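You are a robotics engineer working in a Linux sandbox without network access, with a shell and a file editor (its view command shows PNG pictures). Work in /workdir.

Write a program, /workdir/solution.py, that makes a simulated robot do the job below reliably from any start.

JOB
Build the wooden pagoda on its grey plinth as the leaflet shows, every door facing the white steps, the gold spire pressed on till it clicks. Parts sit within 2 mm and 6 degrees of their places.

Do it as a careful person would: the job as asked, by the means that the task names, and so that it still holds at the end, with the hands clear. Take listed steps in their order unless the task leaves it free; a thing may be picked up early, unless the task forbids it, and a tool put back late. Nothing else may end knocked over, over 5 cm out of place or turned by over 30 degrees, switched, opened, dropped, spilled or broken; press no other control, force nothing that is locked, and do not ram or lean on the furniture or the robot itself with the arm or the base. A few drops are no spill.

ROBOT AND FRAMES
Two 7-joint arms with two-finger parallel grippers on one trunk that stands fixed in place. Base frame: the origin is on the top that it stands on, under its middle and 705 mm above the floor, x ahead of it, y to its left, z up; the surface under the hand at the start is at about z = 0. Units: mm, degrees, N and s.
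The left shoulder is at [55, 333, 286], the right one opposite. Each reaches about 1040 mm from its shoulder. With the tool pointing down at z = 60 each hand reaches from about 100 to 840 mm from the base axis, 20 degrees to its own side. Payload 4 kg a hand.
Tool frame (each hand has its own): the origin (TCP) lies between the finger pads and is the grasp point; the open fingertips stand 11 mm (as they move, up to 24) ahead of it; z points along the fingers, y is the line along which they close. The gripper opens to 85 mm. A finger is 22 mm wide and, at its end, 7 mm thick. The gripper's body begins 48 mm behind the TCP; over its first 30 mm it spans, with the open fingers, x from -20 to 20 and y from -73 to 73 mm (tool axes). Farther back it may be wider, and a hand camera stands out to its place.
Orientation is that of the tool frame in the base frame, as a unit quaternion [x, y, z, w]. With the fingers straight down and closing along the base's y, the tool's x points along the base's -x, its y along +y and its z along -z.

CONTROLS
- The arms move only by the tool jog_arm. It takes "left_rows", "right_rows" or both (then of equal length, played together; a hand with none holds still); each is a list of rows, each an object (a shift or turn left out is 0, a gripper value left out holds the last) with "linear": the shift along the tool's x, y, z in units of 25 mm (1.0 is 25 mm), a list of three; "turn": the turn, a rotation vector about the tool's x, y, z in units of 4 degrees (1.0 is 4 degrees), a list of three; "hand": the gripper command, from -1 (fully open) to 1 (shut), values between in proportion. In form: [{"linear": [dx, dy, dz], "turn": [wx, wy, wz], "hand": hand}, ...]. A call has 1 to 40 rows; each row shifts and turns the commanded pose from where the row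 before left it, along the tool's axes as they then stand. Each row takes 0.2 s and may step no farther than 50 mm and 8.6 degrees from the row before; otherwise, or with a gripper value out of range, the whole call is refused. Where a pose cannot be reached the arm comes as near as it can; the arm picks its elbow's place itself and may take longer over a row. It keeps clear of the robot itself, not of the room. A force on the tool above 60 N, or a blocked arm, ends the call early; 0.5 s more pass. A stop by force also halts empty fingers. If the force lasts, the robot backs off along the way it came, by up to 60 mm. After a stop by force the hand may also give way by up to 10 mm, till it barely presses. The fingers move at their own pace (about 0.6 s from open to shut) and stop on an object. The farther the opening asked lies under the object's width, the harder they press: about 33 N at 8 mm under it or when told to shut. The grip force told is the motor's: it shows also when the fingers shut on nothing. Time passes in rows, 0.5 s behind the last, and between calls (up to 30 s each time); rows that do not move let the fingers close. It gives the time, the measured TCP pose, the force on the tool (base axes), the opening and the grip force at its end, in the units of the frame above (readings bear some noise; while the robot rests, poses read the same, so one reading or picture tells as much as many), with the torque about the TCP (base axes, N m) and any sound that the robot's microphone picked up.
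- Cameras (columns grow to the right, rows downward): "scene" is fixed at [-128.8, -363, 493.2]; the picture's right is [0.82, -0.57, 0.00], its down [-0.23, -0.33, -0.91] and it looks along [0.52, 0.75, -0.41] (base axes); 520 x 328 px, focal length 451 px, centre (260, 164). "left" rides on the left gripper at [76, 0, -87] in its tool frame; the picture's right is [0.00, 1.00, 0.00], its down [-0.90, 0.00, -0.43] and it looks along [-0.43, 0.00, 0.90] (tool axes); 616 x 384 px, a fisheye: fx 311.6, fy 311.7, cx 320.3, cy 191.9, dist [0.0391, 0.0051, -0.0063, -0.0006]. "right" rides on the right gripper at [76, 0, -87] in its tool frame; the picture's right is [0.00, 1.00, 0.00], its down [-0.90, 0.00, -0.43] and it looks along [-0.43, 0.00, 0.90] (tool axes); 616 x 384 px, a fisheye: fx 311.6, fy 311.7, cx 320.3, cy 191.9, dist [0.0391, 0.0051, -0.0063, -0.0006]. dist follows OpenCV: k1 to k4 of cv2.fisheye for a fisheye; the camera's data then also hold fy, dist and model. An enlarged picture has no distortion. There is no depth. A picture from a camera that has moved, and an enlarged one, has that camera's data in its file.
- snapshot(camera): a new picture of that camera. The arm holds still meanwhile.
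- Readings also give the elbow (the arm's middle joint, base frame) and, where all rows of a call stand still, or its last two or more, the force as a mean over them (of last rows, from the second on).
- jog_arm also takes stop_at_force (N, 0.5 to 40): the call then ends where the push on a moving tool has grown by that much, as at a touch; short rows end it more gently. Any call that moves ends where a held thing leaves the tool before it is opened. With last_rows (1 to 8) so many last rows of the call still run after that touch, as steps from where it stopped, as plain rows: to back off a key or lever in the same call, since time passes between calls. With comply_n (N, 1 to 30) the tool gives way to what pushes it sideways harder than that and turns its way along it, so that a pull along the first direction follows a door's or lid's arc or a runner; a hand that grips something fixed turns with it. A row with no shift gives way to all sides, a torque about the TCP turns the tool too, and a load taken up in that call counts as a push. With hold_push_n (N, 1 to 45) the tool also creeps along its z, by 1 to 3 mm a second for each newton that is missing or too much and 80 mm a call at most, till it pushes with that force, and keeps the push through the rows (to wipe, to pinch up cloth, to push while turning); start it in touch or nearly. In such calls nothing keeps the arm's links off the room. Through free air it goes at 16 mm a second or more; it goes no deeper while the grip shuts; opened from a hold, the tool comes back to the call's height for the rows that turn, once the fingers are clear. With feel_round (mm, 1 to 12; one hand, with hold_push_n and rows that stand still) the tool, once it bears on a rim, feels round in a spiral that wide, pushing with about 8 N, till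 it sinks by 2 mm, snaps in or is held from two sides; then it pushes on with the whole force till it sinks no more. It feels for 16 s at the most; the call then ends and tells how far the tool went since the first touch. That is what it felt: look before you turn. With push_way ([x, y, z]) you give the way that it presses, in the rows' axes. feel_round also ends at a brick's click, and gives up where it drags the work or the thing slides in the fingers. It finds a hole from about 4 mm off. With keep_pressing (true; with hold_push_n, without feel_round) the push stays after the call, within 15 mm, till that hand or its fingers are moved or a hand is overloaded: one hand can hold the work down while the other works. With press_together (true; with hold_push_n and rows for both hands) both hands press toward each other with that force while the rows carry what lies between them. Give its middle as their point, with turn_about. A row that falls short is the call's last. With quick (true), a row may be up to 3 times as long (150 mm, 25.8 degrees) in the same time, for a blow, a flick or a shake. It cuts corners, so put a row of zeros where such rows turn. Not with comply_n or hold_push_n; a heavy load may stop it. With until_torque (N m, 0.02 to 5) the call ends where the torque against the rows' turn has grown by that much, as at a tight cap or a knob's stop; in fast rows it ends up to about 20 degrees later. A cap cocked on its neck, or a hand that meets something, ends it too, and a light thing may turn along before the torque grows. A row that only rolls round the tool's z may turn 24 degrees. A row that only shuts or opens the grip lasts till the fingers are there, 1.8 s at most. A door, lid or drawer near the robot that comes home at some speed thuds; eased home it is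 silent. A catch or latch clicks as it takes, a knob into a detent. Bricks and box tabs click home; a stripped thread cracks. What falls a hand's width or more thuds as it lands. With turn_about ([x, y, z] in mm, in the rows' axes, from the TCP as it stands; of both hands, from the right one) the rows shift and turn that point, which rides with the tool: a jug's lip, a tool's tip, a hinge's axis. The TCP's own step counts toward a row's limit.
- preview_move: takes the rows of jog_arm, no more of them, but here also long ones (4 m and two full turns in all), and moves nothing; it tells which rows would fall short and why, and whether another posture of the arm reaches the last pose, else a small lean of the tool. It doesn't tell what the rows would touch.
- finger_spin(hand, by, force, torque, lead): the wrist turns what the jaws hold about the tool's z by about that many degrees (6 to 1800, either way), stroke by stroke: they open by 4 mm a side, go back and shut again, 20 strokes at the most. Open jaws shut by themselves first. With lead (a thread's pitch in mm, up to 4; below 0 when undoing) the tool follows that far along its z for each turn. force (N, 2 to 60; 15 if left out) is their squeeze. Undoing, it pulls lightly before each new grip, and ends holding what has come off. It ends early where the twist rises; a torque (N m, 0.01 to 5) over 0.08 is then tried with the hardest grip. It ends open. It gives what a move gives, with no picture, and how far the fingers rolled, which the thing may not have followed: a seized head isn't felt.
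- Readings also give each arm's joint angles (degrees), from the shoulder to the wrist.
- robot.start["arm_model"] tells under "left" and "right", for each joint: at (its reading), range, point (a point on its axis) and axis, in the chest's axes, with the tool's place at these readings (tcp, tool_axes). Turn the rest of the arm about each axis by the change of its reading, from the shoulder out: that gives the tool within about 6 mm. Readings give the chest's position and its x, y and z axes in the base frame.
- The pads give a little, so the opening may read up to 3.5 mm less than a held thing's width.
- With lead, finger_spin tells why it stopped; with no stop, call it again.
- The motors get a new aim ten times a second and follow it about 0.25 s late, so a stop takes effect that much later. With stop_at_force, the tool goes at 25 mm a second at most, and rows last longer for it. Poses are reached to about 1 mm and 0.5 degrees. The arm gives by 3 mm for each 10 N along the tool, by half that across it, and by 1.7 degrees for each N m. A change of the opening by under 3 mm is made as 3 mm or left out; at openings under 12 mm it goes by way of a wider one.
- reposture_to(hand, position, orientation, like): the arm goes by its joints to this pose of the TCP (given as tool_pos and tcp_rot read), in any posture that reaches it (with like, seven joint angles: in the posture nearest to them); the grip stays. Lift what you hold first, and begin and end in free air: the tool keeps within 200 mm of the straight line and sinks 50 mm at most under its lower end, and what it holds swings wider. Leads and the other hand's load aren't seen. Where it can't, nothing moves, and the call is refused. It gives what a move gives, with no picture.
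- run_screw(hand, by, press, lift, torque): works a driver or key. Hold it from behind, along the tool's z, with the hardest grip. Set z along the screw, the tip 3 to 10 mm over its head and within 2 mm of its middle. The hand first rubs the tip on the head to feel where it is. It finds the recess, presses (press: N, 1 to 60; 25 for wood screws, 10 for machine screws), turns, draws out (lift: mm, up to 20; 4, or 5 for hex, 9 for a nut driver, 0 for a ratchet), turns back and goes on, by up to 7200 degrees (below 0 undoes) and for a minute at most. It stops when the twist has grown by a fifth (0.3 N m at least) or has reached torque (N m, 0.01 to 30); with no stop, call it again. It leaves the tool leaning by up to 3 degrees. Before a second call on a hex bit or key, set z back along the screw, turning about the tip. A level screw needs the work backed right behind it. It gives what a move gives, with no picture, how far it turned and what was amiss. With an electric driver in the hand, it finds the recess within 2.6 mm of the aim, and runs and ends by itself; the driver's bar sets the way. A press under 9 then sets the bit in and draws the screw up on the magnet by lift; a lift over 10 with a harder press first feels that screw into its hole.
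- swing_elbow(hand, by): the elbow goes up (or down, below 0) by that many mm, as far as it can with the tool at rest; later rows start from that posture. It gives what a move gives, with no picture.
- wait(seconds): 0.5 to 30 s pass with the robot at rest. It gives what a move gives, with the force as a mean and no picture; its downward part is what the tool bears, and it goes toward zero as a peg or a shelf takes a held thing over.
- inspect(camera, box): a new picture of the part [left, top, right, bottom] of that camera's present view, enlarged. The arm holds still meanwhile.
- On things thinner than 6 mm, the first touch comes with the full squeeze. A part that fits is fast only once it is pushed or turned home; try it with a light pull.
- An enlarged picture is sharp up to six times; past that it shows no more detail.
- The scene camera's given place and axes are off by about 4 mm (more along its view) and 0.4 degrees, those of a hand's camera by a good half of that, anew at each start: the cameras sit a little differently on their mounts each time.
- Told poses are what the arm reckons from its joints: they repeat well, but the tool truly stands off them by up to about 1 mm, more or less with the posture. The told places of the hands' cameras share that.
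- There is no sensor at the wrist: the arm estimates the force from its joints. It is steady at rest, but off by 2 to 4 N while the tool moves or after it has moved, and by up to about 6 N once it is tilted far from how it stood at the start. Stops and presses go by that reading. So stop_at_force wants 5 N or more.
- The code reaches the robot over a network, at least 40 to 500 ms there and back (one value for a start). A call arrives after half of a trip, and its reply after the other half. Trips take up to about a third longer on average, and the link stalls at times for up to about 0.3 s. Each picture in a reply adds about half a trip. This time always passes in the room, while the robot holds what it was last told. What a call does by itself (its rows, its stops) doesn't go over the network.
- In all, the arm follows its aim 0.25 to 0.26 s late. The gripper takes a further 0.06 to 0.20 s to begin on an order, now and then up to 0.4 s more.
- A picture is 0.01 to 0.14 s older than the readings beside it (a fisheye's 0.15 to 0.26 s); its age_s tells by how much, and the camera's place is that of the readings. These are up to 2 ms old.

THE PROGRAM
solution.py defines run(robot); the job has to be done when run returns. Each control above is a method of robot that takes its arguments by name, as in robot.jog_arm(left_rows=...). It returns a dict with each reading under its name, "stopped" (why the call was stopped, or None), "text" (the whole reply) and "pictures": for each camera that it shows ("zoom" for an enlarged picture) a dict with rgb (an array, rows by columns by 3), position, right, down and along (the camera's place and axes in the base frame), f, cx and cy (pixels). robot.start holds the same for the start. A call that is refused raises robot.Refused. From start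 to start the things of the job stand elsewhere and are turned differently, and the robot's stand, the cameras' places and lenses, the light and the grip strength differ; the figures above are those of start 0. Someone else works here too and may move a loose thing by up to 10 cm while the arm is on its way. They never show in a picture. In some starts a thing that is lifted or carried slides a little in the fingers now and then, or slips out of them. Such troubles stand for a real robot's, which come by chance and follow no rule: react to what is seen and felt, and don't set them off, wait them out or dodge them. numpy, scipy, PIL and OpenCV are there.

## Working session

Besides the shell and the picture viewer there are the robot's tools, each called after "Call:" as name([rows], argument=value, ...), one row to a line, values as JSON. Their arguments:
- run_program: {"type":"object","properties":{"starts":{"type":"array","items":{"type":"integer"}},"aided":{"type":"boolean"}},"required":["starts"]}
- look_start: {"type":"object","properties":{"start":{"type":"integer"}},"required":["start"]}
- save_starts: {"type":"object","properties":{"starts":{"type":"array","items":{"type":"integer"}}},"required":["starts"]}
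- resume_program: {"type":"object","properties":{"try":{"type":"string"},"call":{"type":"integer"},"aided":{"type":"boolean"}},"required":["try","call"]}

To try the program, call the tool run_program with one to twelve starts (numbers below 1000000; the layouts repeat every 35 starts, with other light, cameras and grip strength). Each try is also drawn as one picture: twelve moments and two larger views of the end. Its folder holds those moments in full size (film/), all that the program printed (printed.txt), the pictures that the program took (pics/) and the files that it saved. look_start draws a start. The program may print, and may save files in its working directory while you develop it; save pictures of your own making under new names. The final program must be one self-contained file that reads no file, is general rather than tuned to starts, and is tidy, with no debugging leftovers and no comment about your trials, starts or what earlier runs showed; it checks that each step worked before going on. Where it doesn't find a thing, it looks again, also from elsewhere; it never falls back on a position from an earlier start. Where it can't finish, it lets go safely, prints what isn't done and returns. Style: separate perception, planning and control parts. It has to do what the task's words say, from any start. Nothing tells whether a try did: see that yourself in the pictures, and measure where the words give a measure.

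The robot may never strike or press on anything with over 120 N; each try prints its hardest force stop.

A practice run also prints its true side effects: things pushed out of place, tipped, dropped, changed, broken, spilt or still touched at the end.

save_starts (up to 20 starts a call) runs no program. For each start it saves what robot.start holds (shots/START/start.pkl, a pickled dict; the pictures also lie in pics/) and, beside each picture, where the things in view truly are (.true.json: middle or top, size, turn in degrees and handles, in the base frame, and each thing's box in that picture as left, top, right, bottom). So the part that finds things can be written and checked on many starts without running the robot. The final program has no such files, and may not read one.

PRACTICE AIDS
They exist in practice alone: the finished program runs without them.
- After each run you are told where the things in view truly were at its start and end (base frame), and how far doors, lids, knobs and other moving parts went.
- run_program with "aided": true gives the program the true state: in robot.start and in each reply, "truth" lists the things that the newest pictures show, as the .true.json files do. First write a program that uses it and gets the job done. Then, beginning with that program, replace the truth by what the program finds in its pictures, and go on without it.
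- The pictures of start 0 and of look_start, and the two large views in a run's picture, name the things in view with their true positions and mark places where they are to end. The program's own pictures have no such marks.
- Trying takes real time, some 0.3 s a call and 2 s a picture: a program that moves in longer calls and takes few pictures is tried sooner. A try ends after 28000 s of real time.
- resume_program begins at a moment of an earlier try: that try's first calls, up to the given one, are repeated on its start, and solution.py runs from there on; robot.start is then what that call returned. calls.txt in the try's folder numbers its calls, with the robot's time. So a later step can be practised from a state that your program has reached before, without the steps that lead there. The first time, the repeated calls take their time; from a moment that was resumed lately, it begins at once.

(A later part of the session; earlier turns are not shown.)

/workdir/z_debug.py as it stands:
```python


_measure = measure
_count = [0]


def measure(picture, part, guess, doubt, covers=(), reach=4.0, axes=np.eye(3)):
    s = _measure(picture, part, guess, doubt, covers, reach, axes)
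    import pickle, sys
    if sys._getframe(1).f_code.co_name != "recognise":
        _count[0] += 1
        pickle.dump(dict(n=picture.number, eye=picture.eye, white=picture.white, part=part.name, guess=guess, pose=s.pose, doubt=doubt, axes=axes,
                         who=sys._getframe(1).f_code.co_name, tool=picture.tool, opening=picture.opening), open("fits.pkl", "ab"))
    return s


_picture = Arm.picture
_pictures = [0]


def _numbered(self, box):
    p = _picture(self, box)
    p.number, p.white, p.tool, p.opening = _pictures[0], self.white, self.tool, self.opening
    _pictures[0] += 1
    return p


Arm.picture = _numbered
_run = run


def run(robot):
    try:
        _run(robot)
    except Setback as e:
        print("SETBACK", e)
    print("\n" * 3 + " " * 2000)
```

```bash
cd /workdir && cat src/d_kinematics.py src/e_plan.py
```

```text
# ======================================================================
# Planning
# ======================================================================
OPEN = 85.0
GRIP_PLAY = 16.0        # how much wider than a part the fingers come and go
LOOK_HEIGHT = 70.0      # how far over a grasp the hand stops to look
WRIST_ROLL = 140.0      # beyond this roll the arm would swing its elbow out


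class Kinematics:
    """One arm's chain of joints; the upper arm's roll selects the posture."""

    def __init__(self, model, chest):
        self.points = apply(chest, model["point"])
        self.axes = unit(np.array(model["axis"]) @ chest[:3, :3].T)
        self.tool = chest @ pose(model["tcp"], Rotation.from_matrix(np.array(model["tool_axes"]).T).as_matrix())
        self.low, self.high = np.array(model["range"], float).T
        for j, angle in enumerate(model["at"]):
            R = spin(self.axes[j], -angle)
            undo = pose(self.points[j] - R @ self.points[j], R)
            self.points[j + 1:] = apply(undo, self.points[j + 1:])
            self.axes[j + 1:] = self.axes[j + 1:] @ R.T
            self.tool = undo @ self.tool
        self.shoulder = self._foot(0, self.points[1])
        self.wrist = self._foot(4, self.points[5])

    def _foot(self, j, point):
        return self.points[j] + self.axes[j] * ((point - self.points[j]) @ self.axes[j])

    def forward(self, q):
        """Joint points (n, 7, 3) and tool poses (n, 4, 4) for joint angles (n, 7)."""
        q = np.atleast_2d(q)
        T = np.tile(np.eye(4), (len(q), 1, 1))
        points = np.empty((len(q), 7, 3))
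        for j in range(7):
            points[:, j] = T[:, :3, :3] @ self.points[j] + T[:, :3, 3]
            step = np.tile(np.eye(4), (len(q), 1, 1))
            step[:, :3, :3] = spin(self.axes[j], q[:, j])
            step[:, :3, 3] = self.points[j] - step[:, :3, :3] @ self.points[j]
            T = T @ step
        return points, T @ self.tool

    @staticmethod
    def _angle(axis, a, b):
        a, b = (v - (v @ axis)[..., None] * axis for v in (a, b))
        return np.degrees(np.arctan2(np.cross(a, b) @ axis, (a * b).sum(-1)))

    def _angle_pair(self, j, a, b, side):
        """Angles of the square joints j and j + 1 that carry vector a to vector b."""
        first, second = self.axes[j], self.axes[j + 1]
        u, v = b @ first, a @ second
        w = side * np.sqrt((b * b).sum(-1) - u * u - v * v)
        between = u[..., None] * first + v[..., None] * second + w[..., None] * np.cross(first, second)
        return self._angle(first, between, b), self._angle(second, a, between)

    def solve(self, tools, roll=0.0):
        """Elbow-up joint angles (n, 7) for tool poses (n, 4, 4); NaN out of reach."""
        tools = np.asarray(tools).reshape(-1, 4, 4)
        A, P = self.axes, self.points
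        q = np.zeros((len(tools), 7))
        q[:, 2] = roll
        reach = tools[:, :3, :3] @ apply(inverse(self.tool), self.wrist) + tools[:, :3, 3] - self.shoulder
        upper = spin(A[2], -q[:, 2]) @ (self.shoulder - P[2]) + P[2] - P[3]
        fore = self.wrist - P[3]
        with np.errstate(invalid="ignore"):
            aside = (upper - fore) @ A[3]
            a, b = (np.sqrt((v * v).sum(-1) - (v @ A[3]) ** 2) for v in (upper, fore))
            inner = np.arccos((a * a + b * b + aside ** 2 - (reach ** 2).sum(-1)) / (2 * a * b))
            q[:, 3] = wrap(self._angle(A[3], fore, upper) - np.degrees(inner))
            bent = spin(A[3], q[:, 3]) @ fore + P[3] - P[2]
            rolled = (spin(A[2], q[:, 2]) @ bent[..., None])[..., 0] + P[2] - self.shoulder
            q[:, 0], q[:, 1] = self._angle_pair(0, rolled, reach, np.sign(np.cross(A[0], A[1])[0]))
            arm = spin(A[0], q[:, 0]) @ spin(A[1], q[:, 1]) @ spin(A[2], q[:, 2]) @ spin(A[3], q[:, 3])
            rest = arm.transpose(0, 2, 1) @ tools[:, :3, :3] @ self.tool[:3, :3].T
            side = np.sign(np.cross(A[4], A[5])[0] * A[6][2])
            q[:, 4], q[:, 5] = self._angle_pair(4, np.tile(A[6], (len(q), 1)), rest @ A[6], side)
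            last = (spin(A[4], q[:, 4]) @ spin(A[5], q[:, 5])).transpose(0, 2, 1) @ rest
            q[:, 6] = self._angle(A[6], A[5], last @ A[5])
        return q

    def slack(self, q):
        """Degrees left to the nearest joint limit; negative out of reach."""
        return np.nan_to_num(np.minimum(q - self.low, self.high - q).min(-1), nan=-99.0)


@dataclass
class Load:
    """A part in the fingers and its pose in the tool frame."""
    part: Part
    grip: np.ndarray

    def tool_for(self, T):
        return T @ inverse(self.grip)


def hand_spheres(opening, load=None):
    """Centres in the tool frame and radii of spheres round the hand, its camera and its load."""
    tip, half = fingertip(opening), opening / 2
    spheres = [(x, s * (half + 6), tip - back, 6) for x in (-5, 5) for s in (-1, 1) for back in (6, 18, 30)]
    spheres += [(0, s * y, z, r) for s in (-1, 1) for y, z, r in ((half + 14, tip - 52, 19), (52, -68, 22))]
    spheres += [(0, 0, z, 43) for z in (-90, -135, -180, -225, -270)] + [(80, y, -100, 25) for y in (-15, 15)]
    if load:
        spheres += [(*point, 1) for point in apply(load.grip, load.part.shell)]
    return np.array(spheres)[:, :3], np.array(spheres)[:, 3]


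def arm_spheres(kinematics, q, opening, load=None):
    """Centres (n, m, 3) and radii (m) of spheres round an arm, from its upper arm outward."""
    points, tools = kinematics.forward(q)
    shares = np.linspace(0.25, 1, 5)[:, None]
    links = [points[:, None, a] * (1 - shares) + points[:, None, b] * shares for a, b in ((1, 3), (3, 5))]
    centres, radii = hand_spheres(opening, load)
    hand = centres @ tools[:, :3, :3].transpose(0, 2, 1) + tools[:, None, :3, 3]
    return np.concatenate([*links, hand], 1), np.concatenate([np.full(5, 52), np.full(5, 47), radii])


class Room:
    """Where the resting parts are, and how much space one arm has while the other rests."""

    def __init__(self, arms):
        self.arms = arms
        self.places = {}
        self.ground = np.empty((0, 2))

    def note(self, part, T):
        self.places[part] = T
        points = np.vstack([self.ground, apply(T, part.corners)[:, :2]])
        self.ground = points[ConvexHull(points).vertices]

    def bodies(self, without=()):
        return [(part.solids, T) for part, T in self.places.items() if part not in without]

    def _off_parts(self, centres, radii, without):
        gaps = np.full(centres.shape[:2], 99.0)
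        for solids, T in self.bodies(without):
            local = apply(inverse(T), centres)
            near = np.linalg.norm(local, axis=-1) - radii < 130
            for solid in solids:
                gaps[near] = np.minimum(gaps[near], solid.distance(local[near]) - np.broadcast_to(radii, near.shape)[near])
        return gaps.min(1)

    def _off_robot(self, arm, centres, radii):
        other = next(one for one in self.arms if one is not arm)
        posts = [(*arm.base[:2], z, 52) for z in range(0, 350, 40)] + [(*other.base[:2], z, 52) for z in range(0, 350, 40)]
        posts = np.array(posts + [(0, 0, z, 50) for z in range(0, 1100, 50)])
        others, sizes = arm_spheres(other.kinematics, other.resting, OPEN)
        others, sizes = np.vstack([posts[:, :3], others[0]]), np.concatenate([posts[:, 3], sizes])
        gaps = cdist(centres[:, 2:].reshape(-1, 3), others).reshape(len(centres), -1, len(others)) - sizes
        return (gaps.min(2) - radii[2:]).min(1)

    def _off_surroundings(self, centres, radii):
        """Unknown things stand round the kit, so the arms keep inside a funnel over it."""
        if not len(self.ground):
            return np.full(len(centres), 99.0)
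        planes = ConvexHull(self.ground).equations
        outside = (centres[..., :2] @ planes[:, :2].T + planes[:, 2]).max(-1)
        height = centres[..., 2]
        over_slope = np.maximum((height - 1.8 * (outside - 45)) / 2.06, height - 280)
        sides = [arm.base[1] for arm in self.arms]
        left, right = max(self.ground[:, 1].max() + 65, max(sides) + 85), min(self.ground[:, 1].min() - 65, min(sides) - 85)
        walls = [left - centres[..., 1], centres[..., 1] - right, max(self.ground[:, 0].max() + 240, 620) - centres[..., 0]]
        return (np.minimum.reduce([over_slope, *walls]) - radii)[:, 2:].min(1)

    def clearance(self, arm, q, opening, load=None, without=()):
        """The least gap, for each posture, between the arm and all that it must not touch."""
        centres, radii = arm_spheres(arm.kinematics, np.nan_to_num(q), opening, load)
        return np.minimum.reduce([self._off_parts(centres, radii, without), self._off_robot(arm, centres, radii) - 10,
                                  self._off_surroundings(centres, radii)])

    def strain(self, arm, tools, opening, load=None, without=()):
        """A cost for each tool pose that grows near obstacles and joint limits; infinite beyond."""
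        q = arm.kinematics.solve(tools)
        slack = np.minimum(arm.kinematics.slack(q), np.nan_to_num(np.minimum(q[:, 3] - 18, WRIST_ROLL - np.abs(q[:, 6]))))
        cost = np.full(len(q), np.inf)
        usable = slack > 2
        if usable.any():
            gaps = self.clearance(arm, q[usable], opening, load, without)
            cost[usable] = (np.where(gaps > 0, 4 * ramp(gaps, 20, 0) ** 2, np.inf) + 4 * ramp(slack[usable], 12, 2) ** 2
                            + np.abs(q[usable, 6]) / 180)
        return cost


def raised(tools, height):
    tools = np.array(tools)
    tools[..., 2, 3] += height
    return tools


def line(A, B, step, turn=7.0):
    """Tool poses from A to B in even steps, without A."""
    shift, rotation = B[:3, 3] - A[:3, 3], turn_between(A, B)
    count = int(np.ceil(max(np.linalg.norm(shift) / step, np.linalg.norm(rotation) / turn, 1e-6)))
    return [pose(A[:3, 3] + shift * k / count, A[:3, :3] @ turned(rotation * k / count)) for k in range(1, count + 1)]


def plan_route(room, arm, goal, posture=None):
    """How far to rise, the postures to swing through and how far to sink to the goal; or None.

    The way is as low as is safe, so that a part that slips does not fall far.
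    """
    kinematics = arm.kinematics
    posture = kinematics.solve(goal)[0] if posture is None else posture
    margin = min(20, room.clearance(arm, np.array([arm.joints, posture]), arm.opening, arm.load).min() - 2)
    best = (min(0, margin), None)
    heights = sorted(itertools.product(range(0, 481, 30), repeat=2), key=lambda pair: (max(pair), sum(pair)))
    for up, down in dict.fromkeys((max(0, a - arm.tool[2, 3]), max(0, b - goal[2, 3])) for a, b in heights):
        first = kinematics.solve(line(arm.tool, raised(arm.tool, up), 15), arm.joints[2]) if up else arm.joints[None]
        last = kinematics.solve(line(goal, raised(goal, down), 15)) if down else posture[None]
        if min(kinematics.slack(first).min(), kinematics.slack(last).min()) < 1 or min(first[-1, 3], last[-1, 3]) < 15:
            continue
        sweep = np.abs(last[-1] - first[-1])[:6].max()
        across = np.linspace(first[-1], last[-1], int(sweep) + 20)
        gap = room.clearance(arm, np.vstack([first, across, last]), arm.opening, arm.load).min()
        if gap > best[0]:
            best = (gap, (up, np.linspace(first[-1], last[-1], int(sweep / 75) + 2)[1:], down))
        if gap >= margin:
            break
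    return best[1]


def grips_on(part):
    """Ways to hold an upright part between two walls, each with its lean."""
    low, high = part.grip_span
    depth = min((high - low) / 2, 11)
    for yaw, lean in itertools.product(range(0, 360, part.period or 30), (0, 7, -7, 14, -14, 21, -21, 28, -28)):
        axes = tool_axes(yaw, lean)
        bearing = low - depth * axes[2, 2] + 9 * abs(axes[2, 0])
        yield inverse(pose(UP * bearing - axes[:, 2] * (fingertip(part.grip_width) - depth), axes)), lean


def seats_like(part, T):
    """All poses that count as the same place for the part."""
    return [T] if part.kind == "storey" else [T @ upright((0, 0, 0), yaw) for yaw in range(0, 360, part.period or 30)]


def station_strain(room, arm, part, tools):
    """The cost of taking or leaving a part with the tool in these poses."""
    opening = part.grip_width + GRIP_PLAY
    return room.strain(arm, tools, opening, without=[part]) + room.strain(arm, raised(tools, LOOK_HEIGHT), OPEN, without=[part])


def plan_transfer(room, part, start, goals):
    """The cheapest (cost, arm, load) that takes the part from its pose to one of the goals."""
    grips, leans = (np.array(column) for column in zip(*grips_on(part)))
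    tools = np.linalg.inv(grips)
    best = (np.inf, None, None)
    for arm in room.arms:
        cost = station_strain(room, arm, part, start @ tools) + np.abs(leans) / (4 if part.kind == "storey" else 2.5)
        if np.isfinite(cost).any():
            cost += np.min([station_strain(room, arm, part, goal @ tools) for goal in goals], 0)
            best = min(best, (cost.min(), arm, Load(part, grips[cost.argmin()])), key=lambda plan: plan[0])
    return best


def in_view(room, arm, tool, points, without=()):
    """Which points the hand's camera would see from this tool pose."""
    shown = arm.lens.inside(arm.pixels(points, tool), 12)
    return shown & ~hidden(apply(tool, arm.eye), points, arm.covers(tool) + room.bodies(without), 2.0)


def views_of(point, distance):
    """Tool poses that have the point in the picture, from many sides."""
    spots = [(10, 0), (-15, 0), (-15, 0.5), (-15, -0.5), (45, 0.55), (45, -0.55)]
    return np.array([pose(point, tool_axes(yaw, lean)) @ pose((-x, -side * (distance + 87), -distance))
                     for yaw in range(0, 360, 30) for lean in (0, 18, -18) for x, side in spots])


def plan_view(room, arms, tools, worth):
    """The arm and tool pose with the most `worth(arm, tool)` for the least cost; or (None, None)."""
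    best = (-np.inf, None, None)
    for arm in arms:
        cost = room.strain(arm, tools, arm.opening, arm.load)
        cost += np.nan_to_num(np.abs(arm.kinematics.solve(tools) - arm.joints).max(1)) / 60
        for i in np.flatnonzero(np.isfinite(cost)):
            value = worth(arm, tools[i])
            if value > 0:
                best = max(best, (20 * value - cost[i], arm, tools[i]), key=lambda view: view[0])
    return best[1:]
```

```bash
cd /workdir && cat src/f_arm.py src/g_build.py src/z_debug.py; cat dev.py
```

```text
# ======================================================================
# Control
# ======================================================================
class Setback(Exception):
    """A step did not work; the builder looks again and goes on from what it finds."""


class Arm:
    """One arm with its gripper and camera."""

    def __init__(self, robot, name):
        start = robot.start
        self.robot, self.name, self.load = robot, name, None
        self.kinematics = Kinematics(start["arm_model"][name], pose(start["chest position"], np.array(start["chest axes"]).T))
        self.base = self.kinematics.shoulder
        self.side = np.sign(self.base[1])
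        self.resting = np.array([12 * self.side, -8, 0, 50, 0, 70, 0])
        self.read(start)
        self.lens = Picture(start["pictures"][name])
        self.mount = inverse(self.tool) @ self.lens.pose
        self.eye, self.white = self.mount[:3, 3], np.ones(3)

    def read(self, reply):
        self.tool = pose(reply[f"{self.name}_tool_pos"], Rotation.from_quat(reply[f"{self.name}_tcp_rot"]).as_matrix())
        self.joints = np.array(reply[f"{self.name}_joint angles"], float)
        self.opening = reply[f"{self.name}_gripper_width"]
        self.force = np.array(reply[f"{self.name}_ft_force"], float)
        if self.load and self.opening < self.load.part.grip_width - 5:
            part, self.load = self.load.part, None
            say("DROP", reply["text"][:400], self.tool[:3, 3])
            raise Setback(f"the {part.name} left the fingers")
        return reply

    def follow(self, tools, opening=None, **options):
        """Jog through the tool poses; gives the last reply."""
        for first in range(0, len(tools), 40):
            poses = [self.tool, *tools[first:first + 40]]
            rows = [{"linear": (apply(inverse(A), B[:3, 3]) / 25).tolist(), "turn": (turn_between(A, B) / 4).tolist()}
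                    for A, B in zip(poses, poses[1:])]
            if opening is not None:
                rows[0]["hand"] = 1 - 2 * min(opening, OPEN) / OPEN
            reply = self.read(self.robot.jog_arm(**{f"{self.name}_rows": rows}, **options))
            if reply["stopped"]:
                break
        return reply

    def move(self, goal, step=30.0, opening=None, **options):
        return self.follow(line(self.tool, goal, step), opening, **options)

    def grip(self, opening):
        self.read(self.robot.jog_arm(**{f"{self.name}_rows": [{"hand": 1 - 2 * min(opening, OPEN) / OPEN}]}))

    def pause(self):
        self.read(self.robot.wait(seconds=0.5))

    def reposture(self, q, goal=None):
        goal = self.kinematics.forward(q)[1][0] if goal is None else goal
        return self.read(self.robot.reposture_to(hand=self.name, position=goal[:3, 3].tolist(), like=np.asarray(q).tolist(),
                                                 orientation=Rotation.from_matrix(goal[:3, :3]).as_quat().tolist()))

    def pixels(self, points, tool=None):
        """Where points appear in the camera's whole view."""
        camera = (self.tool if tool is None else tool) @ self.mount
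        return self.lens.project(apply(self.lens.pose @ inverse(camera), points))

    def covers(self, tool=None, load=True):
        """What of the hand and its load may stand in the camera's way."""
        tool = self.tool if tool is None else tool
        held = [(self.load.part.solids, tool @ self.load.grip)] if self.load and load else []
        return [(hand_solids(round(self.opening)), tool), *held]

    def picture(self, box):
        """An enlarged picture of a box of the view, with the camera's place corrected."""
        reply = self.robot.inspect(camera=self.name, box=[int(edge) for edge in box])
        picture = Picture(reply["pictures"]["zoom"], self.white)
        self.tool = picture.pose @ inverse(self.mount)
        picture.eye = apply(self.tool, self.eye)
        return picture

    def zoom(self, part, T, margin):
        """A picture of the part in this pose and of so many mm around it."""
        corners = apply(T, part.corners)
        pixels = self.pixels(corners[:, None] + margin * np.array([[1, 0, 0], [-1, 0, 0], [0, 1, 0], [0, -1, 0]])).reshape(-1, 2)
        size = np.array([self.lens.width, self.lens.height])
        middle = np.clip((pixels.min(0) + pixels.max(0)) / 2, 20, size - 20)
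        half = max(np.ptp(pixels, axis=0).max() / 2, 45)
        return self.picture([*np.maximum(middle - half, 0), *np.minimum(middle + half, size)])

    def calibrate(self):
        """Learn where the camera truly sits, and its colour cast, from the open fingers."""
        picture = self.picture([170, 200, 470, 340])
        agreement, shift, white = read_fingers(picture, self.tool, self.opening)
        say(self.name, "fingers", round(agreement, 2), shift.round(1))
        if agreement > 0.6:
            self.eye, self.white = self.eye + shift, white
        return agreement > 0.6


FAR_DOUBT = (8, 8, 2, 0, 0, 5)
NEAR_DOUBT = (6, 6, 1.5, 0.3, 0.3, 5)
TOWER_DOUBT = (4, 4, 1, 0.3, 0.3, 4)
LOOSE_DOUBT = (5, 5, 5, 5, 5, 5)
HELD_DOUBT = (4, 1, 2, 0.7, 5, 0.7)
TILES = ([10, 0, 240, 250], [205, 0, 435, 250], [400, 0, 616, 250])


class Builder:
    def __init__(self, robot):
        self.arms = [Arm(robot, name) for name in ("left", "right")]
        self.room = Room(self.arms)
        self.places = self.room.places
        self.fronts = set()
        self.tower = [PLINTH]

    # ----- moving -----
    def travel(self, arm, goal, posture=None):
        """Take the arm to a tool pose through free air, with the other arm out of the way."""
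        for other in self.arms:
            if other is not arm and posture is None:
                self.rest(other)
        route = plan_route(self.room, arm, goal, posture)
        if route is None:
            raise Setback(f"no clear way for the {arm.name} arm")
        up, postures, down = route
        legs = [functools.partial(arm.reposture, q) for q in postures[:-1]]
        legs.append(functools.partial(arm.reposture, postures[-1], raised(goal, down)))
        if up:
            legs.insert(0, functools.partial(arm.move, raised(arm.tool, up)))
        if down:
            legs.append(functools.partial(arm.move, goal))
        for leg in legs:
            stopped = leg()["stopped"]
            if stopped:
                raise Setback(f"the {arm.name} arm was stopped: {stopped}")

    def rest(self, arm):
        if np.abs(arm.joints - arm.resting).max() > 10:
            self.travel(arm, arm.kinematics.forward(arm.resting)[1][0], arm.resting)

    @staticmethod
    def overview(arm):
        return pose((330, 240 * arm.side, 565), tool_axes(180, 12))

    def unfold(self):
        """Raise both hands inward, and only there turn their cameras round."""
        for arm in sorted(self.arms, key=lambda one: abs(one.tool[1, 3])):
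            posture = arm.kinematics.solve(self.overview(arm))[0]
            arm.reposture([*posture[:6], np.clip(arm.joints[6], -165, 165)])
            arm.reposture(posture)
            arm.pause()
            if not any(arm.calibrate() for _ in range(3)):
                raise Setback(f"the {arm.name} camera does not show its fingers")

    # ----- looking -----
    def scan(self, arm, wanted):
        """Look for the wanted parts in all that the camera sees from where it is."""
        covers = arm.covers() + self.room.bodies()
        leads = [(score, part, T) for picture in map(arm.picture, TILES) for part in wanted
                 for score, T in candidates(picture, part, [upright((0, 0, 0 if part is PLINTH else TRAY_FLOOR))], covers)]
        tried = []
        for score, part, T in sorted(leads, key=lambda lead: -lead[0]):
            spot = T[:2, 3]
            if part in self.places or any(colour == part.colour and np.linalg.norm(spot - old) < 20 for colour, old in tried):
                continue
            if any(np.linalg.norm(spot - place[:2, 3]) < other.width / 2 for other, place in self.places.items()):
                continue
            if any(np.linalg.norm(spot - one.base[:2]) < 70 for one in self.arms) or not 60 < spot[0] < 800:
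                continue
            tried.append((part.colour, spot))
            picture = arm.zoom(part, T, 25)
            alike = [one for one in wanted if one.kind == part.kind and one not in self.places]
            found = [(one, recognise(picture, one, T, 14, FAR_DOUBT, covers)) for one in alike]
            part, sighting = max(found, key=lambda pair: pair[1].quality)
            say("lead", round(score, 2), part.name, sighting)
            if sighting.good and (part is not PLINTH or steps_show(picture, sighting.pose)):
                self.room.note(part, sighting.pose)
                self.read_door(picture, part, covers)

    def survey(self):
        for arm in self.arms:
            wanted = [part for part in KIT if part not in self.places]
            if wanted:
                self.scan(arm, wanted)

    def read_door(self, picture, part, covers):
        """Note what the picture shows of a storey's walls; turn its pose to the door once that is known."""
        if part.kind != "storey":
            return
        kinds = wall_kinds(picture, part, self.places[part], covers)
        say("walls", part.name, kinds)
        known = self.walls.setdefault(part, [None] * 4)
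        known[:] = [new or old for new, old in zip(kinds, known)]
        if known.count("window") == 3:
            known[:] = [kind or "door" for kind in known]
        if known.count("door") == 1:
            self.places[part] = self.places[part] @ upright((0, 0, 0), 90 * known.index("door"))
            known[:] = ["door", "window", "window", "window"]

    def locate(self, arm, part, doubt=NEAR_DOUBT):
        """Measure a resting part afresh from where the hand is; it may have been moved."""
        guess = self.places[part]
        covers = arm.covers() + self.room.bodies([part])
        picture = arm.zoom(part, guess, 14)
        sighting = measure(picture, part, guess, doubt, covers, 6)
        if not sighting.good:
            say("first fit", part.name, sighting)
            T = match_colour(picture, part, guess, 14, (-10, 0, 10), covers)[1]
            sighting = measure(picture, part, T, doubt, covers)
        if not sighting.good:
            say("second fit", part.name, sighting)
            self.walls.pop(part, None)
            wide = arm.zoom(part, guess, 130)
            for score, T in sorted(candidates(wide, part, [guess], covers), key=lambda lead: -lead[0])[:3]:
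                picture = arm.zoom(part, T, 14)
                sighting = recognise(picture, part, T, 10, doubt, covers)
                if sighting.good:
                    break
            else:
                del self.places[part]
                raise Setback(f"the {part.name} is not where it was")
        say("located", part.name, sighting, "change", (sighting.pose - guess)[:3, 3].round(1))
        self.room.note(part, sighting.pose)
        self.read_door(picture, part, covers)
        return self.places[part]

    def find_door(self, part):
        """Look at a storey's unseen walls till its door is known."""
        for _ in range(5):
            known = self.walls.get(part, [None] * 4)
            if known[0] == "door":
                return
            T = self.places[part]
            walls = [T @ upright((0, 0, 0), 90 * k) @ pose((0, -part.width / 2, 0)) for k in range(4) if known[k] is None]

            def worth(arm, tool):
                count = 0
                for wall in walls:
                    points = apply(wall, [(x * part.width, 0, z) for x in (-0.5, 0.5) for z in (2, 34)])
                    facing = unit(apply(tool, arm.eye) - wall[:3, 3]) @ -wall[:3, 1]
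                    count += facing > 0.28 and in_view(self.room, arm, tool, points, [part]).all()
                return count / 2

            arm, tool = plan_view(self.room, self.arms, views_of(apply(T, part.middle), 130), worth)
            if arm is None:
                break
            self.travel(arm, tool)
            self.locate(arm, part)
        raise Setback(f"the door of the {part.name} was not seen")

    def measure_load(self, arm):
        """Measure how the part sits in the fingers."""
        part = arm.load.part
        picture = arm.zoom(part, arm.tool @ arm.load.grip, 12)
        guess, covers = arm.tool @ arm.load.grip, arm.covers(load=False)
        sighting = measure(picture, part, guess, HELD_DOUBT, covers, 4, arm.tool[:3, :3])
        say("held", part.name, sighting, "change", apply(inverse(arm.tool), sighting.pose[:3, 3]).round(2) - arm.load.grip[:3, 3].round(2),
            (inverse(arm.tool)[:3, :3] @ guess[:3, :3] @ turn_between(guess, sighting.pose)).round(1))
        if not sighting.good:
            raise Setback(f"the {part.name} is not seen in the fingers")
        arm.load = Load(part, inverse(arm.tool) @ sighting.pose)

    # ----- building -----
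    def seat_pose(self):
        """Where the next part has to sit."""
        top = self.places[self.tower[-1]]
        front = yaw_of(self.places[PLINTH])
        return upright(apply(top, UP * self.tower[-1].seat), front + wrap(yaw_of(top) - front, 90))

    def fetch(self, part):
        """Take the part in a way that also suits its place on the tower."""
        for _ in range(6):
            if part.kind == "storey":
                self.find_door(part)
            before = self.places[part]
            cost, arm, load = plan_transfer(self.room, part, before, seats_like(part, self.seat_pose()))
            if not np.isfinite(cost):
                raise Setback(f"no arm can take the {part.name} to the tower")
            say("plan", part.name, arm.name, round(cost, 1), "lean", round(tilt_of(load.grip)) - 180)
            self.travel(arm, raised(load.tool_for(before), LOOK_HEIGHT))
            T = self.locate(arm, part)
            if np.linalg.norm((T - before)[:3, 3]) > 15 or (part.period and abs(wrap(yaw_of(T) - yaw_of(before))) > 8):
                continue
            if self.grasp(arm, load, T):
                return arm
        raise Setback(f"the {part.name} could not be grasped")

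    def grasp(self, arm, load, T):
        part, goal = load.part, load.tool_for(T)
        arm.move(raised(goal, 40), opening=part.grip_width + GRIP_PLAY)
        if not arm.move(goal, 4, stop_at_force=8)["stopped"]:
            covers = arm.covers()
            sighting = measure(arm.zoom(part, T, 12), part, T, NEAR_DOUBT, covers)
            say("before closing", sighting, "change", (sighting.pose - T)[:3, 3].round(1), "tool off", (arm.tool - goal)[:3, 3].round(1))
            if sighting.good and np.linalg.norm((sighting.pose - T)[:3, 3]) < 3:
                arm.move(load.tool_for(sighting.pose))
                arm.grip(0)
                say("closed", arm.opening, arm.force)
                if abs(arm.opening - part.grip_width) < 4:
                    arm.load = Load(part, inverse(arm.tool) @ sighting.pose)
                    del self.places[part]
                    arm.move(raised(arm.tool, 30), 10)
                    return arm
                arm.grip(part.grip_width + GRIP_PLAY)
        self.withdraw(arm)
        return None

    def withdraw(self, arm):
        arm.move(raised(arm.tool, 35), 15)
        arm.move(raised(arm.tool, LOOK_HEIGHT - 35), opening=OPEN)

    def sight_tower(self, arm):
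        """Carry the load to where the camera sees the tower's top past it, and measure that."""
        top, load = self.tower[-1], arm.load
        tools = np.array([load.tool_for(T) for T in seats_like(load.part, self.seat_pose())])
        cost = station_strain(self.room, arm, load.part, tools)
        if not np.isfinite(cost.min()):
            raise Setback(f"the {load.part.name} cannot be set on the tower in this grip")
        tool = tools[cost.argmin()]
        ahead, aside = unit(tool[:3, 0] * [1, 1, 0]), unit(tool[:3, 1] * [1, 1, 0])
        shifts = [x * ahead + y * aside + (TENON + z) * UP for x in (-25, 0, 25) for y in range(-120, 121, 20) for z in (30, 55)]
        points = apply(self.places[top], top.corners)
        _, view = plan_view(self.room, [arm], np.array([shifted(tool, shift) for shift in shifts]),
                            lambda _, T: in_view(self.room, arm, T, points, self.tower).mean() - np.linalg.norm((T - tool)[:3, 3]) / 600)
        if view is None:
            raise Setback("the tower cannot be seen past the load")
        say("view", apply(inverse(tool), view[:3, 3]).round())
        self.travel(arm, view)
        arm.pause()
        self.locate(arm, top, TOWER_DOUBT)
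        seats = seats_like(load.part, self.seat_pose())
        return min(seats, key=lambda T: np.linalg.norm(turn_between(load.tool_for(T), tool)))

    def lower(self, arm, seat):
        """Bring the load over its seat and down till it bears; gives how high it then stands over the seat."""
        part = arm.load.part
        self.measure_load(arm)
        arm.move(arm.load.tool_for(raised(seat, TENON + 22)), 20)
        arm.move(arm.load.tool_for(raised(seat, TENON + 10)), 6)
        say("hover error", (arm.tool @ arm.load.grip - seat)[:3, 3].round(2))
        self.measure_load(arm)
        arm.move(arm.load.tool_for(raised(seat, TENON + 2)), 3, stop_at_force=8)
        say("hover error", (arm.tool @ arm.load.grip - seat)[:3, 3].round(2))
        reply = arm.move(arm.load.tool_for(raised(seat, -4)), 1.5, stop_at_force=7)
        off = (arm.tool @ arm.load.grip - seat)[:3, 3]
        say("lowered", part.name, off.round(2), arm.force, (reply["stopped"] or "")[:30])
        return off[2]

    def press(self, arm, seat):
        reply = arm.move(raised(arm.tool, -22), 1.0, stop_at_force=40)
        say("pressed", (arm.tool @ arm.load.grip - seat)[:3, 3].round(2), reply["text"], list(reply))

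    def add(self, part):
        arm = self.fetch(part)
        for _ in range(4):
            seat = self.sight_tower(arm)
            height = self.lower(arm, seat)
            if part is SPIRE:
                self.press(arm, seat)
                break
            if height < 3:
                break
            arm.move(raised(arm.tool, 30), 10)
        self.room.note(part, arm.tool @ arm.load.grip)
        arm.load = None
        arm.grip(part.grip_width + GRIP_PLAY)
        self.withdraw(arm)
        T = self.locate(arm, part, LOOSE_DOUBT)
        say("seated", part.name, apply(inverse(seat), T[:3, 3]).round(1), turn_between(seat, T).round(1))
        self.places[part] = upright([*T[:2, 3], seat[2, 3]], yaw_of(T))
        self.tower.append(part)

    def build(self):
        self.walls = {}
        self.unfold()
        self.survey()
        for part in LEAFLET_ORDER:
            self.add(part)
        for arm in self.arms:
            self.rest(arm)


def say(*words):
    print(*(f"[{w.pose[:3, 3].round(1)} y{yaw_of(w.pose):.1f} t{tilt_of(w.pose):.1f} c{w.colour:.2f} a{w.agreement:.2f} v{w.coverage:.2f}]"
            if isinstance(w, Sighting) else w for w in words))


def run(robot):
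    np.set_printoptions(suppress=True, precision=2, linewidth=200)
    Builder(robot).build()
import json, glob, pickle, os, sys
exec(''.join(open(f).read() for f in sorted(glob.glob('/workdir/src/[a-e]*.py'))))
np.set_printoptions(precision=2,suppress=True,linewidth=170)
def load(path, white=(1,1,1)):
    d=json.load(open(path[:-4]+'.json')); d['rgb']=cv2.imread(path)[:,:,::-1].copy(); return Picture(d,white)
def tname(p): return 'pagoda '+p.name if ' ' not in p.name else p.name.replace(' ',' pagoda ')
def tpose(p,t):
    T=upright([*t['centre'][:2],t['foot_top_z'][0]],t['yaw'])
    return T@pose((0,4.5,0)) if p is PLINTH else T
def tool_of(pic):
    A=np.array([[0,1,0],[-0.9026,0,-0.4305],[-0.4305,0,0.9026]]).T
    R=pic.axes@A.T
    return pose(pic.eye-R@[76,0,-87],R)
def overlay(pic,bodies,covers=(),k=1,gain=None):
    im=pic.rgb[:,:,::-1].astype(float); im=np.clip(im*(gain or 110/im.mean()),0,255).astype(np.uint8)
    im=cv2.resize(im,None,fx=k,fy=k,interpolation=cv2.INTER_CUBIC)
    for solids,T in bodies:
        P,N,_=visible_outline(pic,solids,T,covers,(),1.0)
        for u,v in pic.project(P): cv2.circle(im,(int(round((u+.5)*k-.5)),int(round((v+.5)*k-.5))),0,(255,255,0),1)
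    return im
def tile(ims,cols,name,sc=1):
    ims=[cv2.resize(i,None,fx=sc,fy=sc,interpolation=cv2.INTER_AREA) if sc!=1 else i for i in ims]
    h=max(i.shape[0] for i in ims); w=max(i.shape[1] for i in ims)
    ims=[cv2.copyMakeBorder(i,0,h-i.shape[0],0,w-i.shape[1],0) for i in ims]
    while len(ims)%cols: ims.append(np.zeros_like(ims[0]))
    cv2.imwrite(name,np.vstack([np.hstack(ims[k:k+cols]) for k in range(0,len(ims),cols)]))
SURV=sorted(glob.glob('/workdir/runs/00[89]_start*'))
def survey_zooms(d):
    tr=json.load(open(d+'/truth.json')); names=sorted(n for n in tr if 'pagoda' in n)
    for k,n in enumerate(names):
        p=[q for q in KIT if tname(q)==n][0]
        yield p,load(sorted(glob.glob(d+'/pics/*zoom.png'))[6+k]),tpose(p,tr[n])
def calib(path):
    pic=load(path); return read_fingers(pic,tool_of(pic),85.2)
def loadc(path,cal):
    pic=load(path,cal[2]); pic.eye=pic.eye+tool_of(pic)[:3,:3]@cal[1]; return pic
def fits(d):
    out=[]; f=open(d+'/fits.pkl','rb'); z=sorted(glob.glob(d+'/pics/*zoom.png'))
    while True:
        try: r=pickle.load(f)
        except EOFError: return out
        r['file']=z[r['n']]; r['P']=[p for p in KIT if p.name==r['part']][0]; out.append(r)
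def fpic(r):
    p=load(r['file'],r['white']); p.eye=r['eye']; return p
def fover(r,T=None):
    im=overlay(fpic(r),[(r['P'].solids,r['pose'] if T is None else T)]); cv2.putText(im,f"{r['n']} {r['who']} {r['part']}",(4,16),0,0.55,(255,255,255),1); return imcat: src/z_debug.py: No such file or directory
```

```bash
cd /workdir && cat z_debug.py; cat t5.py; ls runs | tail -30; ls; cat shots/0/pics/*scene.true.json | head -c 2500
```

```text
_measure = measure
_count = [0]


def measure(picture, part, guess, doubt, covers=(), reach=4.0, axes=np.eye(3)):
    s = _measure(picture, part, guess, doubt, covers, reach, axes)
    import pickle, sys
    if sys._getframe(1).f_code.co_name != "recognise":
        _count[0] += 1
        pickle.dump(dict(n=picture.number, eye=picture.eye, white=picture.white, part=part.name, guess=guess, pose=s.pose, doubt=doubt, axes=axes,
                         who=sys._getframe(1).f_code.co_name, tool=picture.tool, opening=picture.opening), open("fits.pkl", "ab"))
    return s


_picture = Arm.picture
_pictures = [0]


def _numbered(self, box):
    p = _picture(self, box)
    p.number, p.white, p.tool, p.opening = _pictures[0], self.white, self.tool, self.opening
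    _pictures[0] += 1
    return p


Arm.picture = _numbered
_run = run


def run(robot):
    try:
        _run(robot)
    except Setback as e:
        print("SETBACK", e)
    print("\n" * 3 + " " * 2000)
# offline planning test on all layouts
exec(open('dev.py').read()); exec(open('src/f_arm.py').read()); exec(open('src/g_build.py').read())
import time
class R: pass
def truth(n):
    tr={}
    for f in glob.glob(f'shots/{n}/pics/*.true.json'):
        for t in json.load(open(f))['things']: tr[t['name']]=t
    return tr
def setq(arm,q): arm.joints=np.array(q,float); arm.tool=arm.kinematics.forward(q)[1][0]
for n in map(int,sys.argv[1:]) if sys.argv[1:] else range(35):
    r=R(); r.start=pickle.load(open(f'shots/{n}/start.pkl','rb')); b=Builder(r); tr=truth(n); t0=time.time()
    if any(tname(p) not in tr for p in KIT): print(n,'incomplete'); continue
    for p in KIT: b.room.note(p,tpose(p,tr[tname(p)]))
    rest={a:np.array([12*a.side,-8,0,50,0,70,0]) for a in b.arms}
    out=[]
    for p in LEAFLET_ORDER:
        for a in b.arms: setq(a,rest[a]); a.opening=85; a.load=None
        seat=b.seat_pose(); seats=seats_like(p,seat)
        cost,arm,load=plan_transfer(b.room,p,b.places[p],seats)
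        if np.isfinite(cost):
            pick=load.tool_for(b.places[p]); r1=plan_route(b.room,arm,raised(pick,70))
            del b.places[p]; arm.load=load; arm.opening=p.grip_width; setq(arm,arm.kinematics.solve(raised(pick,30))[0])
            tools=np.array([load.tool_for(T) for T in seats]); tool=tools[station_strain(b.room,arm,p,tools).argmin()]
            r2=plan_route(b.room,arm,raised(tool,40))
            b.places[p]=seat; arm.load=None; arm.opening=85; setq(arm,arm.kinematics.solve(raised(tool,70))[0])
            r3=plan_route(b.room,arm,arm.kinematics.forward(rest[arm])[1][0],rest[arm])
            out.append(f"{arm.name[0]}{cost:.0f}/{180-tilt_of(load.grip):.0f}"+''.join('' if x else f'!{k}' for k,x in enumerate((r1,r2,r3)))+(f"^{max(T[2,3] for T in r2)-tool[2,3]:.0f}" if r2 else ''))
        else: out.append('NONE')
        b.places[p]=seat; b.tower.append(p)
    print(n,' '.join(f'{o:11s}' for o in out),round(time.time()-t0,1),flush=True)
002_start1
004_start1
005_start1
006_start6
007_start2
007_start7
008_start2
009_start11
009_start12
009_start18
009_start24
009_start3
009_start31
009_start33
009_start7
010_start1
011_start0
011_start13
011_start20
011_start8
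012_start8
013_start8
014_start13
dev.py
dims.py
exp_common.py
k0.py
lib0.py
m2.py
mk.sh
mont.py
p1.py
p2.py
p3.py
p4.py
p5.py
p6.py
p7.py
pics
runs
shots
solution.py
src
start0
t1.py
t2.py
t3.py
t4.py
t5.py
t6.py
tab.py
tk.py
v
z_debug.py
{"time_s": 0.0, "things": [{"name": "pagoda plinth", "centre": [318.0, 366.0, 17.0], "size": [120.0, 129.0, 34.0], "yaw": -15.0, "tilt": 0, "foot_top_z": [0.0, 34.0], "box": [204, 191, 272, 230]}, {"name": "large pagoda storey", "centre": [179.0, 549.0, 28.0], "size": [56.0, 56.0, 44.0], "yaw": 2.0, "tilt": 0, "foot_top_z": [6.0, 50.0], "box": [145, 176, 161, 201]}, {"name": "large pagoda roof", "centre": [235.0, 683.0, 24.0], "size": [100.0, 100.0, 36.0], "yaw": -72.0, "tilt": 0, "foot_top_z": [6.0, 42.0], "box": [143, 156, 173, 178]}, {"name": "medium pagoda storey", "centre": [182.0, 201.0, 28.0], "size": [48.0, 48.0, 44.0], "yaw": -166.0, "tilt": 0, "foot_top_z": [6.0, 50.0], "box": [201, 246, 241, 285]}, {"name": "medium pagoda roof", "centre": [286.0, 172.0, 24.0], "size": [86.0, 86.0, 36.0], "yaw": -87.0, "tilt": 0, "foot_top_z": [6.0, 42.0], "box": [246, 238, 313, 282]}, {"name": "small pagoda storey", "centre": [191.0, 118.0, 28.0], "size": [40.0, 40.0, 44.0], "yaw": -98.0, "tilt": 0, "foot_top_z": [6.0, 50.0], "box": [236, 270, 270, 309]}, {"name": "small pagoda roof", "centre": [279.0, 560.0, 24.0], "size": [72.0, 72.0, 36.0], "yaw": -70.0, "tilt": 0, "foot_top_z": [6.0, 42.0], "box": [161, 170, 203, 193]}, {"name": "pagoda spire", "centre": [146.0, 639.0, 26.0], "size": [20.0, 20.0, 40.0], "yaw": -78.0, "tilt": 0, "foot_top_z": [6.0, 46.0]}, {"name": "yellow stacking ring", "centre": [450.0, -25.0, 61.0], "size": [84.0, 84.0, 18.0], "yaw": -90.0, "tilt": 0, "foot_top_z": [52.0, 70.0], "box": [407, 242, 461, 278]}, {"name":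 "orange stacking ring", "centre": [450.0, -25.0, 43.0], "size": [96.0, 96.0, 18.0], "yaw": -90.0, "tilt": 0, "foot_top_z": [34.0, 52.0], "box": [401, 253, 463, 290]}, {"name": "red stacking ring", "centre": [450.0, -25.0, 25.0], "size": [108.0, 108.0, 18.0], "yaw": -90.0, "tilt": 0, "foot_top_z": [16.0, 34.0], "box": [396, 261, 465, 302]}, {"name": "ring stacker", "centre": [450.0, -25.0, 72.0], "size": [120.0, 120.0, 143.0], "yaw": -90.0, "tilt": 0, "foot_top_z": [0.0, 143.0], "box": [391, 215, 468, 313]}, {"name": "green stacking ring", "centre": [315.0, -15.0, 9.0], "size": [72.0, 72.0, 18.0], "yaw": -90.0, "tilt": 0, "foot_top_z": [0.0, 18.0], "box": [344, 295, 392, 328]}, {"name": "shape sorter lid", "centre": [413.0, -215.0, 89.0], "moves": "turns", "axis": [0.0, 1.0, 0.0], "pivot": [492.0, -215.0, 86.0], "now": -0.0, "shut_open": [0.0, 115.0], "box": [460, 273, 520, 328]}, {"name": "wooden play tray", "centre": [217.0,
```

View /workdir/start0/pics/000_scene.png

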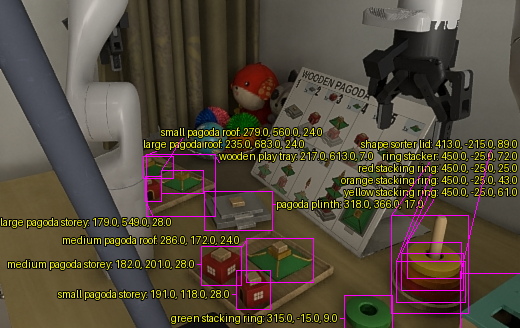

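```bash
cd /workdir && ls runs/011_start8 && grep -v '^ *$' runs/011_start8/printed.txt | cut -c1-220 | grep -v -E '^(lead|walls)' | head -90; grep -h DROP runs/*/printed.txt | head; tail -5 runs/010_start1/calls.txt
```

```text
calls.txt
film
film.png
fits.pkl
pics
printed.txt
solution.py
right fingers 0.95 [ 0.3  1.  -2.3]
left fingers 0.98 [ 0.9 -1.7 -0.4]
located large storey [[246.8 189.8   3.8] y78.2 t0.2 c0.82 a0.99 v1.00] change [-1.5  1.6 -0. ]
plan large storey right 1.3 lean 0
located large storey [[244.5 187.    4.8] y-11.7 t0.2 c0.99 a1.00 v1.00] change [-2.3 -2.8  1. ]
before closing [[244.3 187.3   5.2] y-11.6 t0.2 c0.77 a1.00 v1.00] change [-0.2  0.3  0.3] tool off [-0.7 -0.1  0.3]
closed 55.9 [ 0.6 -0.5 -0.1]
view [-25. -60. -40.]
located plinth [[323.8 -69.7   1.3] y63.6 t0.1 c0.97 a0.70 v0.80] change [-2.8 -0.2  0.9]
held large storey [[260.9 -64.5  64.5] y62.9 t0.3 c0.65 a1.00 v0.87] change [ 0.77 -0.61  0.2 ] [-0.  -0.2  0.1]
hover error [-0.13  0.74 20.99]
held large storey [[323.7 -70.1  45.8] y63.6 t0.2 c0.70 a1.00 v0.87] change [ 0.01 -0.01 -0.05] [ 0.  -0.1  0. ]
hover error [ 0.17  0.95 12.44]
lowered large storey [-0.08  0.42 -2.26] [1.3 0.4 3.7] 
located large storey [[323.5 -70.5  23.2] y63.5 t0.2 c0.98 a1.00 v0.85] change [-0.2 -1.3  0.2]
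seated large storey [-0.9 -0.2 -2.1] [ 0.   0.2 -0.1]
plan large roof right 0.9 lean 0
located large roof [[330.4 304.1   5.3] y4.3 t0.2 c0.99 a0.85 v1.00] change [-3.9 -1.7  0.9]
before closing [[330.5 304.    5.4] y4.5 t0.2 c0.98 a0.81 v0.84] change [ 0.1 -0.   0.1] tool off [-0.9 -0.4  0.9]
closed 34.0 [ 0.8 -0.4 -0.9]
view [   0. -120.  -40.]
located large storey [[324.3 -70.6  22.9] y63.5 t0.1 c0.94 a1.00 v0.72] change [ 0.8 -0.1 -2.4]
held large roof [[215.5 -16.1  99. ] y63.3 t0.3 c0.97 a0.98 v0.74] change [ 1.04 -1.06  0.12] [-0.1 -0.1  0.1]
hover error [ 0.57 -0.77 19.8 ]
held large roof [[324.5 -72.2  77.3] y63.8 t0.2 c0.96 a0.99 v0.74] change [-0.03 -0.01 -0.03] [ 0.  -0.1  0.1]
hover error [-0.05  1.   11.33]
lowered large roof [-0.77  1.02  0.53] [ 1.5 -0.9  1.7] stopped in row 11 (right hand)
located large roof [[323.5 -71.1  57.3] y63.3 t0.2 c0.96 a1.00 v1.00] change [-0.1 -1.5 -0.1]
seated large roof [-0.8  0.5  0.4] [-0.2  0.2 -0.2]
plan medium storey left 2.5 lean 0
located medium storey [[ 267.9 -226.9    5.6] y-171.4 t0.1 c0.96 a1.00 v1.00] change [-0.9  2.8  1.4]
before closing [[ 267.6 -226.7    5.7] y-171.4 t0.2 c0.87 a1.00 v1.00] change [-0.3  0.3  0.1] tool off [0.7 0.9 0.1]
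closed 47.9 [-0.2  0.4 -1.5]
view [-25.  20. -65.]
located large roof [[324.5 -69.7  57.9] y63.2 t0.3 c0.98 a1.00 v0.86] change [1.1 1.4 0.9]
held medium storey [[316.9 -39.3 148. ] y63.6 t0.3 c0.92 a1.00 v0.86] change [-0.63  0.65  0.27] [-0.1  0.2 -0. ]
hover error [ 0.11  0.69 19.45]
held medium storey [[325.3 -69.  104.7] y63.1 t0.4 c0.92 a1.00 v0.86] change [ 0.01  0.02 -0.04] [-0.  0. -0.]
hover error [-1.07 -0.04 10.98]
lowered medium storey [-0.03  0.12  6.78] [ 0.   0.9 -0.5] stopped in row 8 (left hand): 
view [-25.  20. -65.]
located large roof [[324.6 -69.7  57.9] y63.2 t0.4 c0.99 a1.00 v0.87] change [ 0.1 -0.  -0. ]
held medium storey [[318.5 -38.4 149. ] y63.1 t0.2 c0.92 a1.00 v0.86] change [ 0.   -0.01  0.03] [0. 0. 0.]
hover error [ 0.39  0.12 19.77]
held medium storey [[325.6 -69.9 104. ] y63.6 t0.3 c0.92 a1.00 v0.86] change [ 0.01  0.02 -0.03] [-0. -0. -0.]
hover error [-0.27  0.37 11.79]
lowered medium storey [ 0.22  0.47 -0.31] [-0.5  1.2  5.1] 
located medium storey [[324.8 -69.6  83.4] y63.1 t0.2 c0.95 a1.00 v1.00] change [-0.2 -0.5 -0.2]
seated medium storey [ 0.  -0.  -0.5] [ 0.1  0.2 -0.1]
plan medium roof right 0.4 lean 0
located medium roof [[ 365.6 -267.1    5.4] y-2.3 t0.1 c0.97 a0.92 v1.00] change [-4.4  1.2  0.2]
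before closing [[ 364.7 -266.8    4.7] y-2.2 t0.1 c0.93 a0.82 v0.83] change [-0.9  0.3 -0.7] tool off [-0.8 -0.4  0.5]
closed 29.9 [ 1.8 -0.9  0.1]
view [   0. -100.  -40.]
located medium storey [[324.3 -71.9  82.9] y63.4 t0.1 c0.90 a1.00 v1.00] change [-0.5 -2.3 -1. ]
held medium roof [[236.1 -22.7 158.4] y63.1 t0.3 c0.90 a0.99 v0.75] change [ 1.72 -0.44 -0.6 ] [-0.2 -0.3  0.2]
hover error [-0.28  0.5  21.02]
held medium roof [[323.9 -72.1 137.6] y63.5 t0.3 c0.82 a0.98 v0.75] change [ 0.06  0.01 -0.01] [-0.  -0.1  0. ]
hover error [ 0.27  1.21 11.71]
lowered medium roof [-0.07  1.18  0.71] [0.6 0.6 0.5] stopped in row 11 (right hand)
located medium roof [[324.2 -71.2 117. ] y63.5 t0.2 c0.78 a0.92 v1.00] change [-0.  -0.5 -0.6]
seated medium roof [0.6 0.4 0.2] [-0.1  0.2  0.1]
located small storey [[ 265.5 -313.4    4.5] y76.8 t0.1 c0.74 a1.00 v1.00] change [-4.6 -1.2 -1.4]
located small storey [[ 268.5 -312.2    5.5] y76.5 t0.1 c0.89 a1.00 v1.00] change [3.  1.2 1. ]
plan small storey left 2.1 lean 0
located small storey [[ 268.1 -311.1    5.4] y-103.5 t0.1 c0.93 a1.00 v1.00] change [-0.5  1.1 -0.1]
before closing [[ 268.5 -311.8    6.1] y-103.4 t0.1 c0.80 a1.00 v1.00] change [ 0.4 -0.7  0.7] tool off [-0.2 -0.6  0.3]
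closed 40.0 [-0.3  0.7  0.2]
view [-25.  -0. -40.]
located medium roof [[325.7 -69.1 117.7] y63.3 t0.1 c0.81 a1.00 v0.87] change [1.5 2.1 0.8]
held small storey [[302.5 -59.1 182.3] y63.3 t0.3 c0.82 a1.00 v0.82] change [-0.13 -0.18  0.49] [-0.   0.3  0.1]
hover error [-0.48 -0.1  19.28]
held small storey [[325.7 -68.3 163.4] y63.2 t0.1 c0.82 a1.00 v0.82] change [ 0.04 -0.03  0.01] [0. 0. 0.]
hover error [-0.74  0.51 11.17]
lowered small storey [-0.04 -0.8  -0.13] [-0.7  1.3 -0.1] stopped in row 11 (left hand):
located small storey [[325.9 -69.  143.2] y63.4 t0.2 c0.92 a1.00 v1.00] change [ 0.2  0.9 -0.4]
seated small storey [ 0.2 -0.1 -0.5] [-0.2  0.1  0. ]
plan small roof right 0.7 lean 0
located small roof [[345.8 173.2   4.7] y6.4 t0.1 c0.97 a0.86 v1.00] change [-2.3 -1.5  0.3]
before closing [[345.4 172.    3.8] y6.4 t0.2 c0.92 a0.82 v0.84] change [-0.4 -1.2 -0.9] tool off [ 0.3 -1.5 -0.4]
closed 26.0 [ 0.4  0.4 -0.5]
view [   0. -100.  -40.]
located small storey [[325.1 -71.7 142. ] y63.5 t0.0 c0.88 a1.00 v1.00] change [-0.7 -2.7 -1.7]
held small roof [[237.4 -23.5 218.6] y-26.6 t0.3 c0.86 a0.96 v0.73] change [ 2.19  0.84 -1.21] [-0.2 -0.1 -0. ]
hover error [-0.3   1.03 20.04]
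held small roof [[324.5 -71.9 196.1] y-26.2 t0.3 c0.82 a0.94 v0.73] change [ 0.04  0.03 -0.01] [-0.  -0.1  0. ]
hover error [-0.02  1.3  11.34]
lowered small roof [-0.66  0.83  1.14] [ 1.8 -0.6 -0.1] stopped in row 11 (right hand)
located small roof [[324.5 -71.5 177.2] y-26.6 t0.4 c0.73 a0.94 v1.00] change [ 0.  -0.7  0.1]
seated small roof [-0.6 -0.1  1.3] [-0.4 -0.1 -0.1]
80 112.2 s inspect
81 113.1 s jog_arm
82 115.0 s jog_arm
83 116.2 s jog_arm
84 118.1 s jog_arm
```

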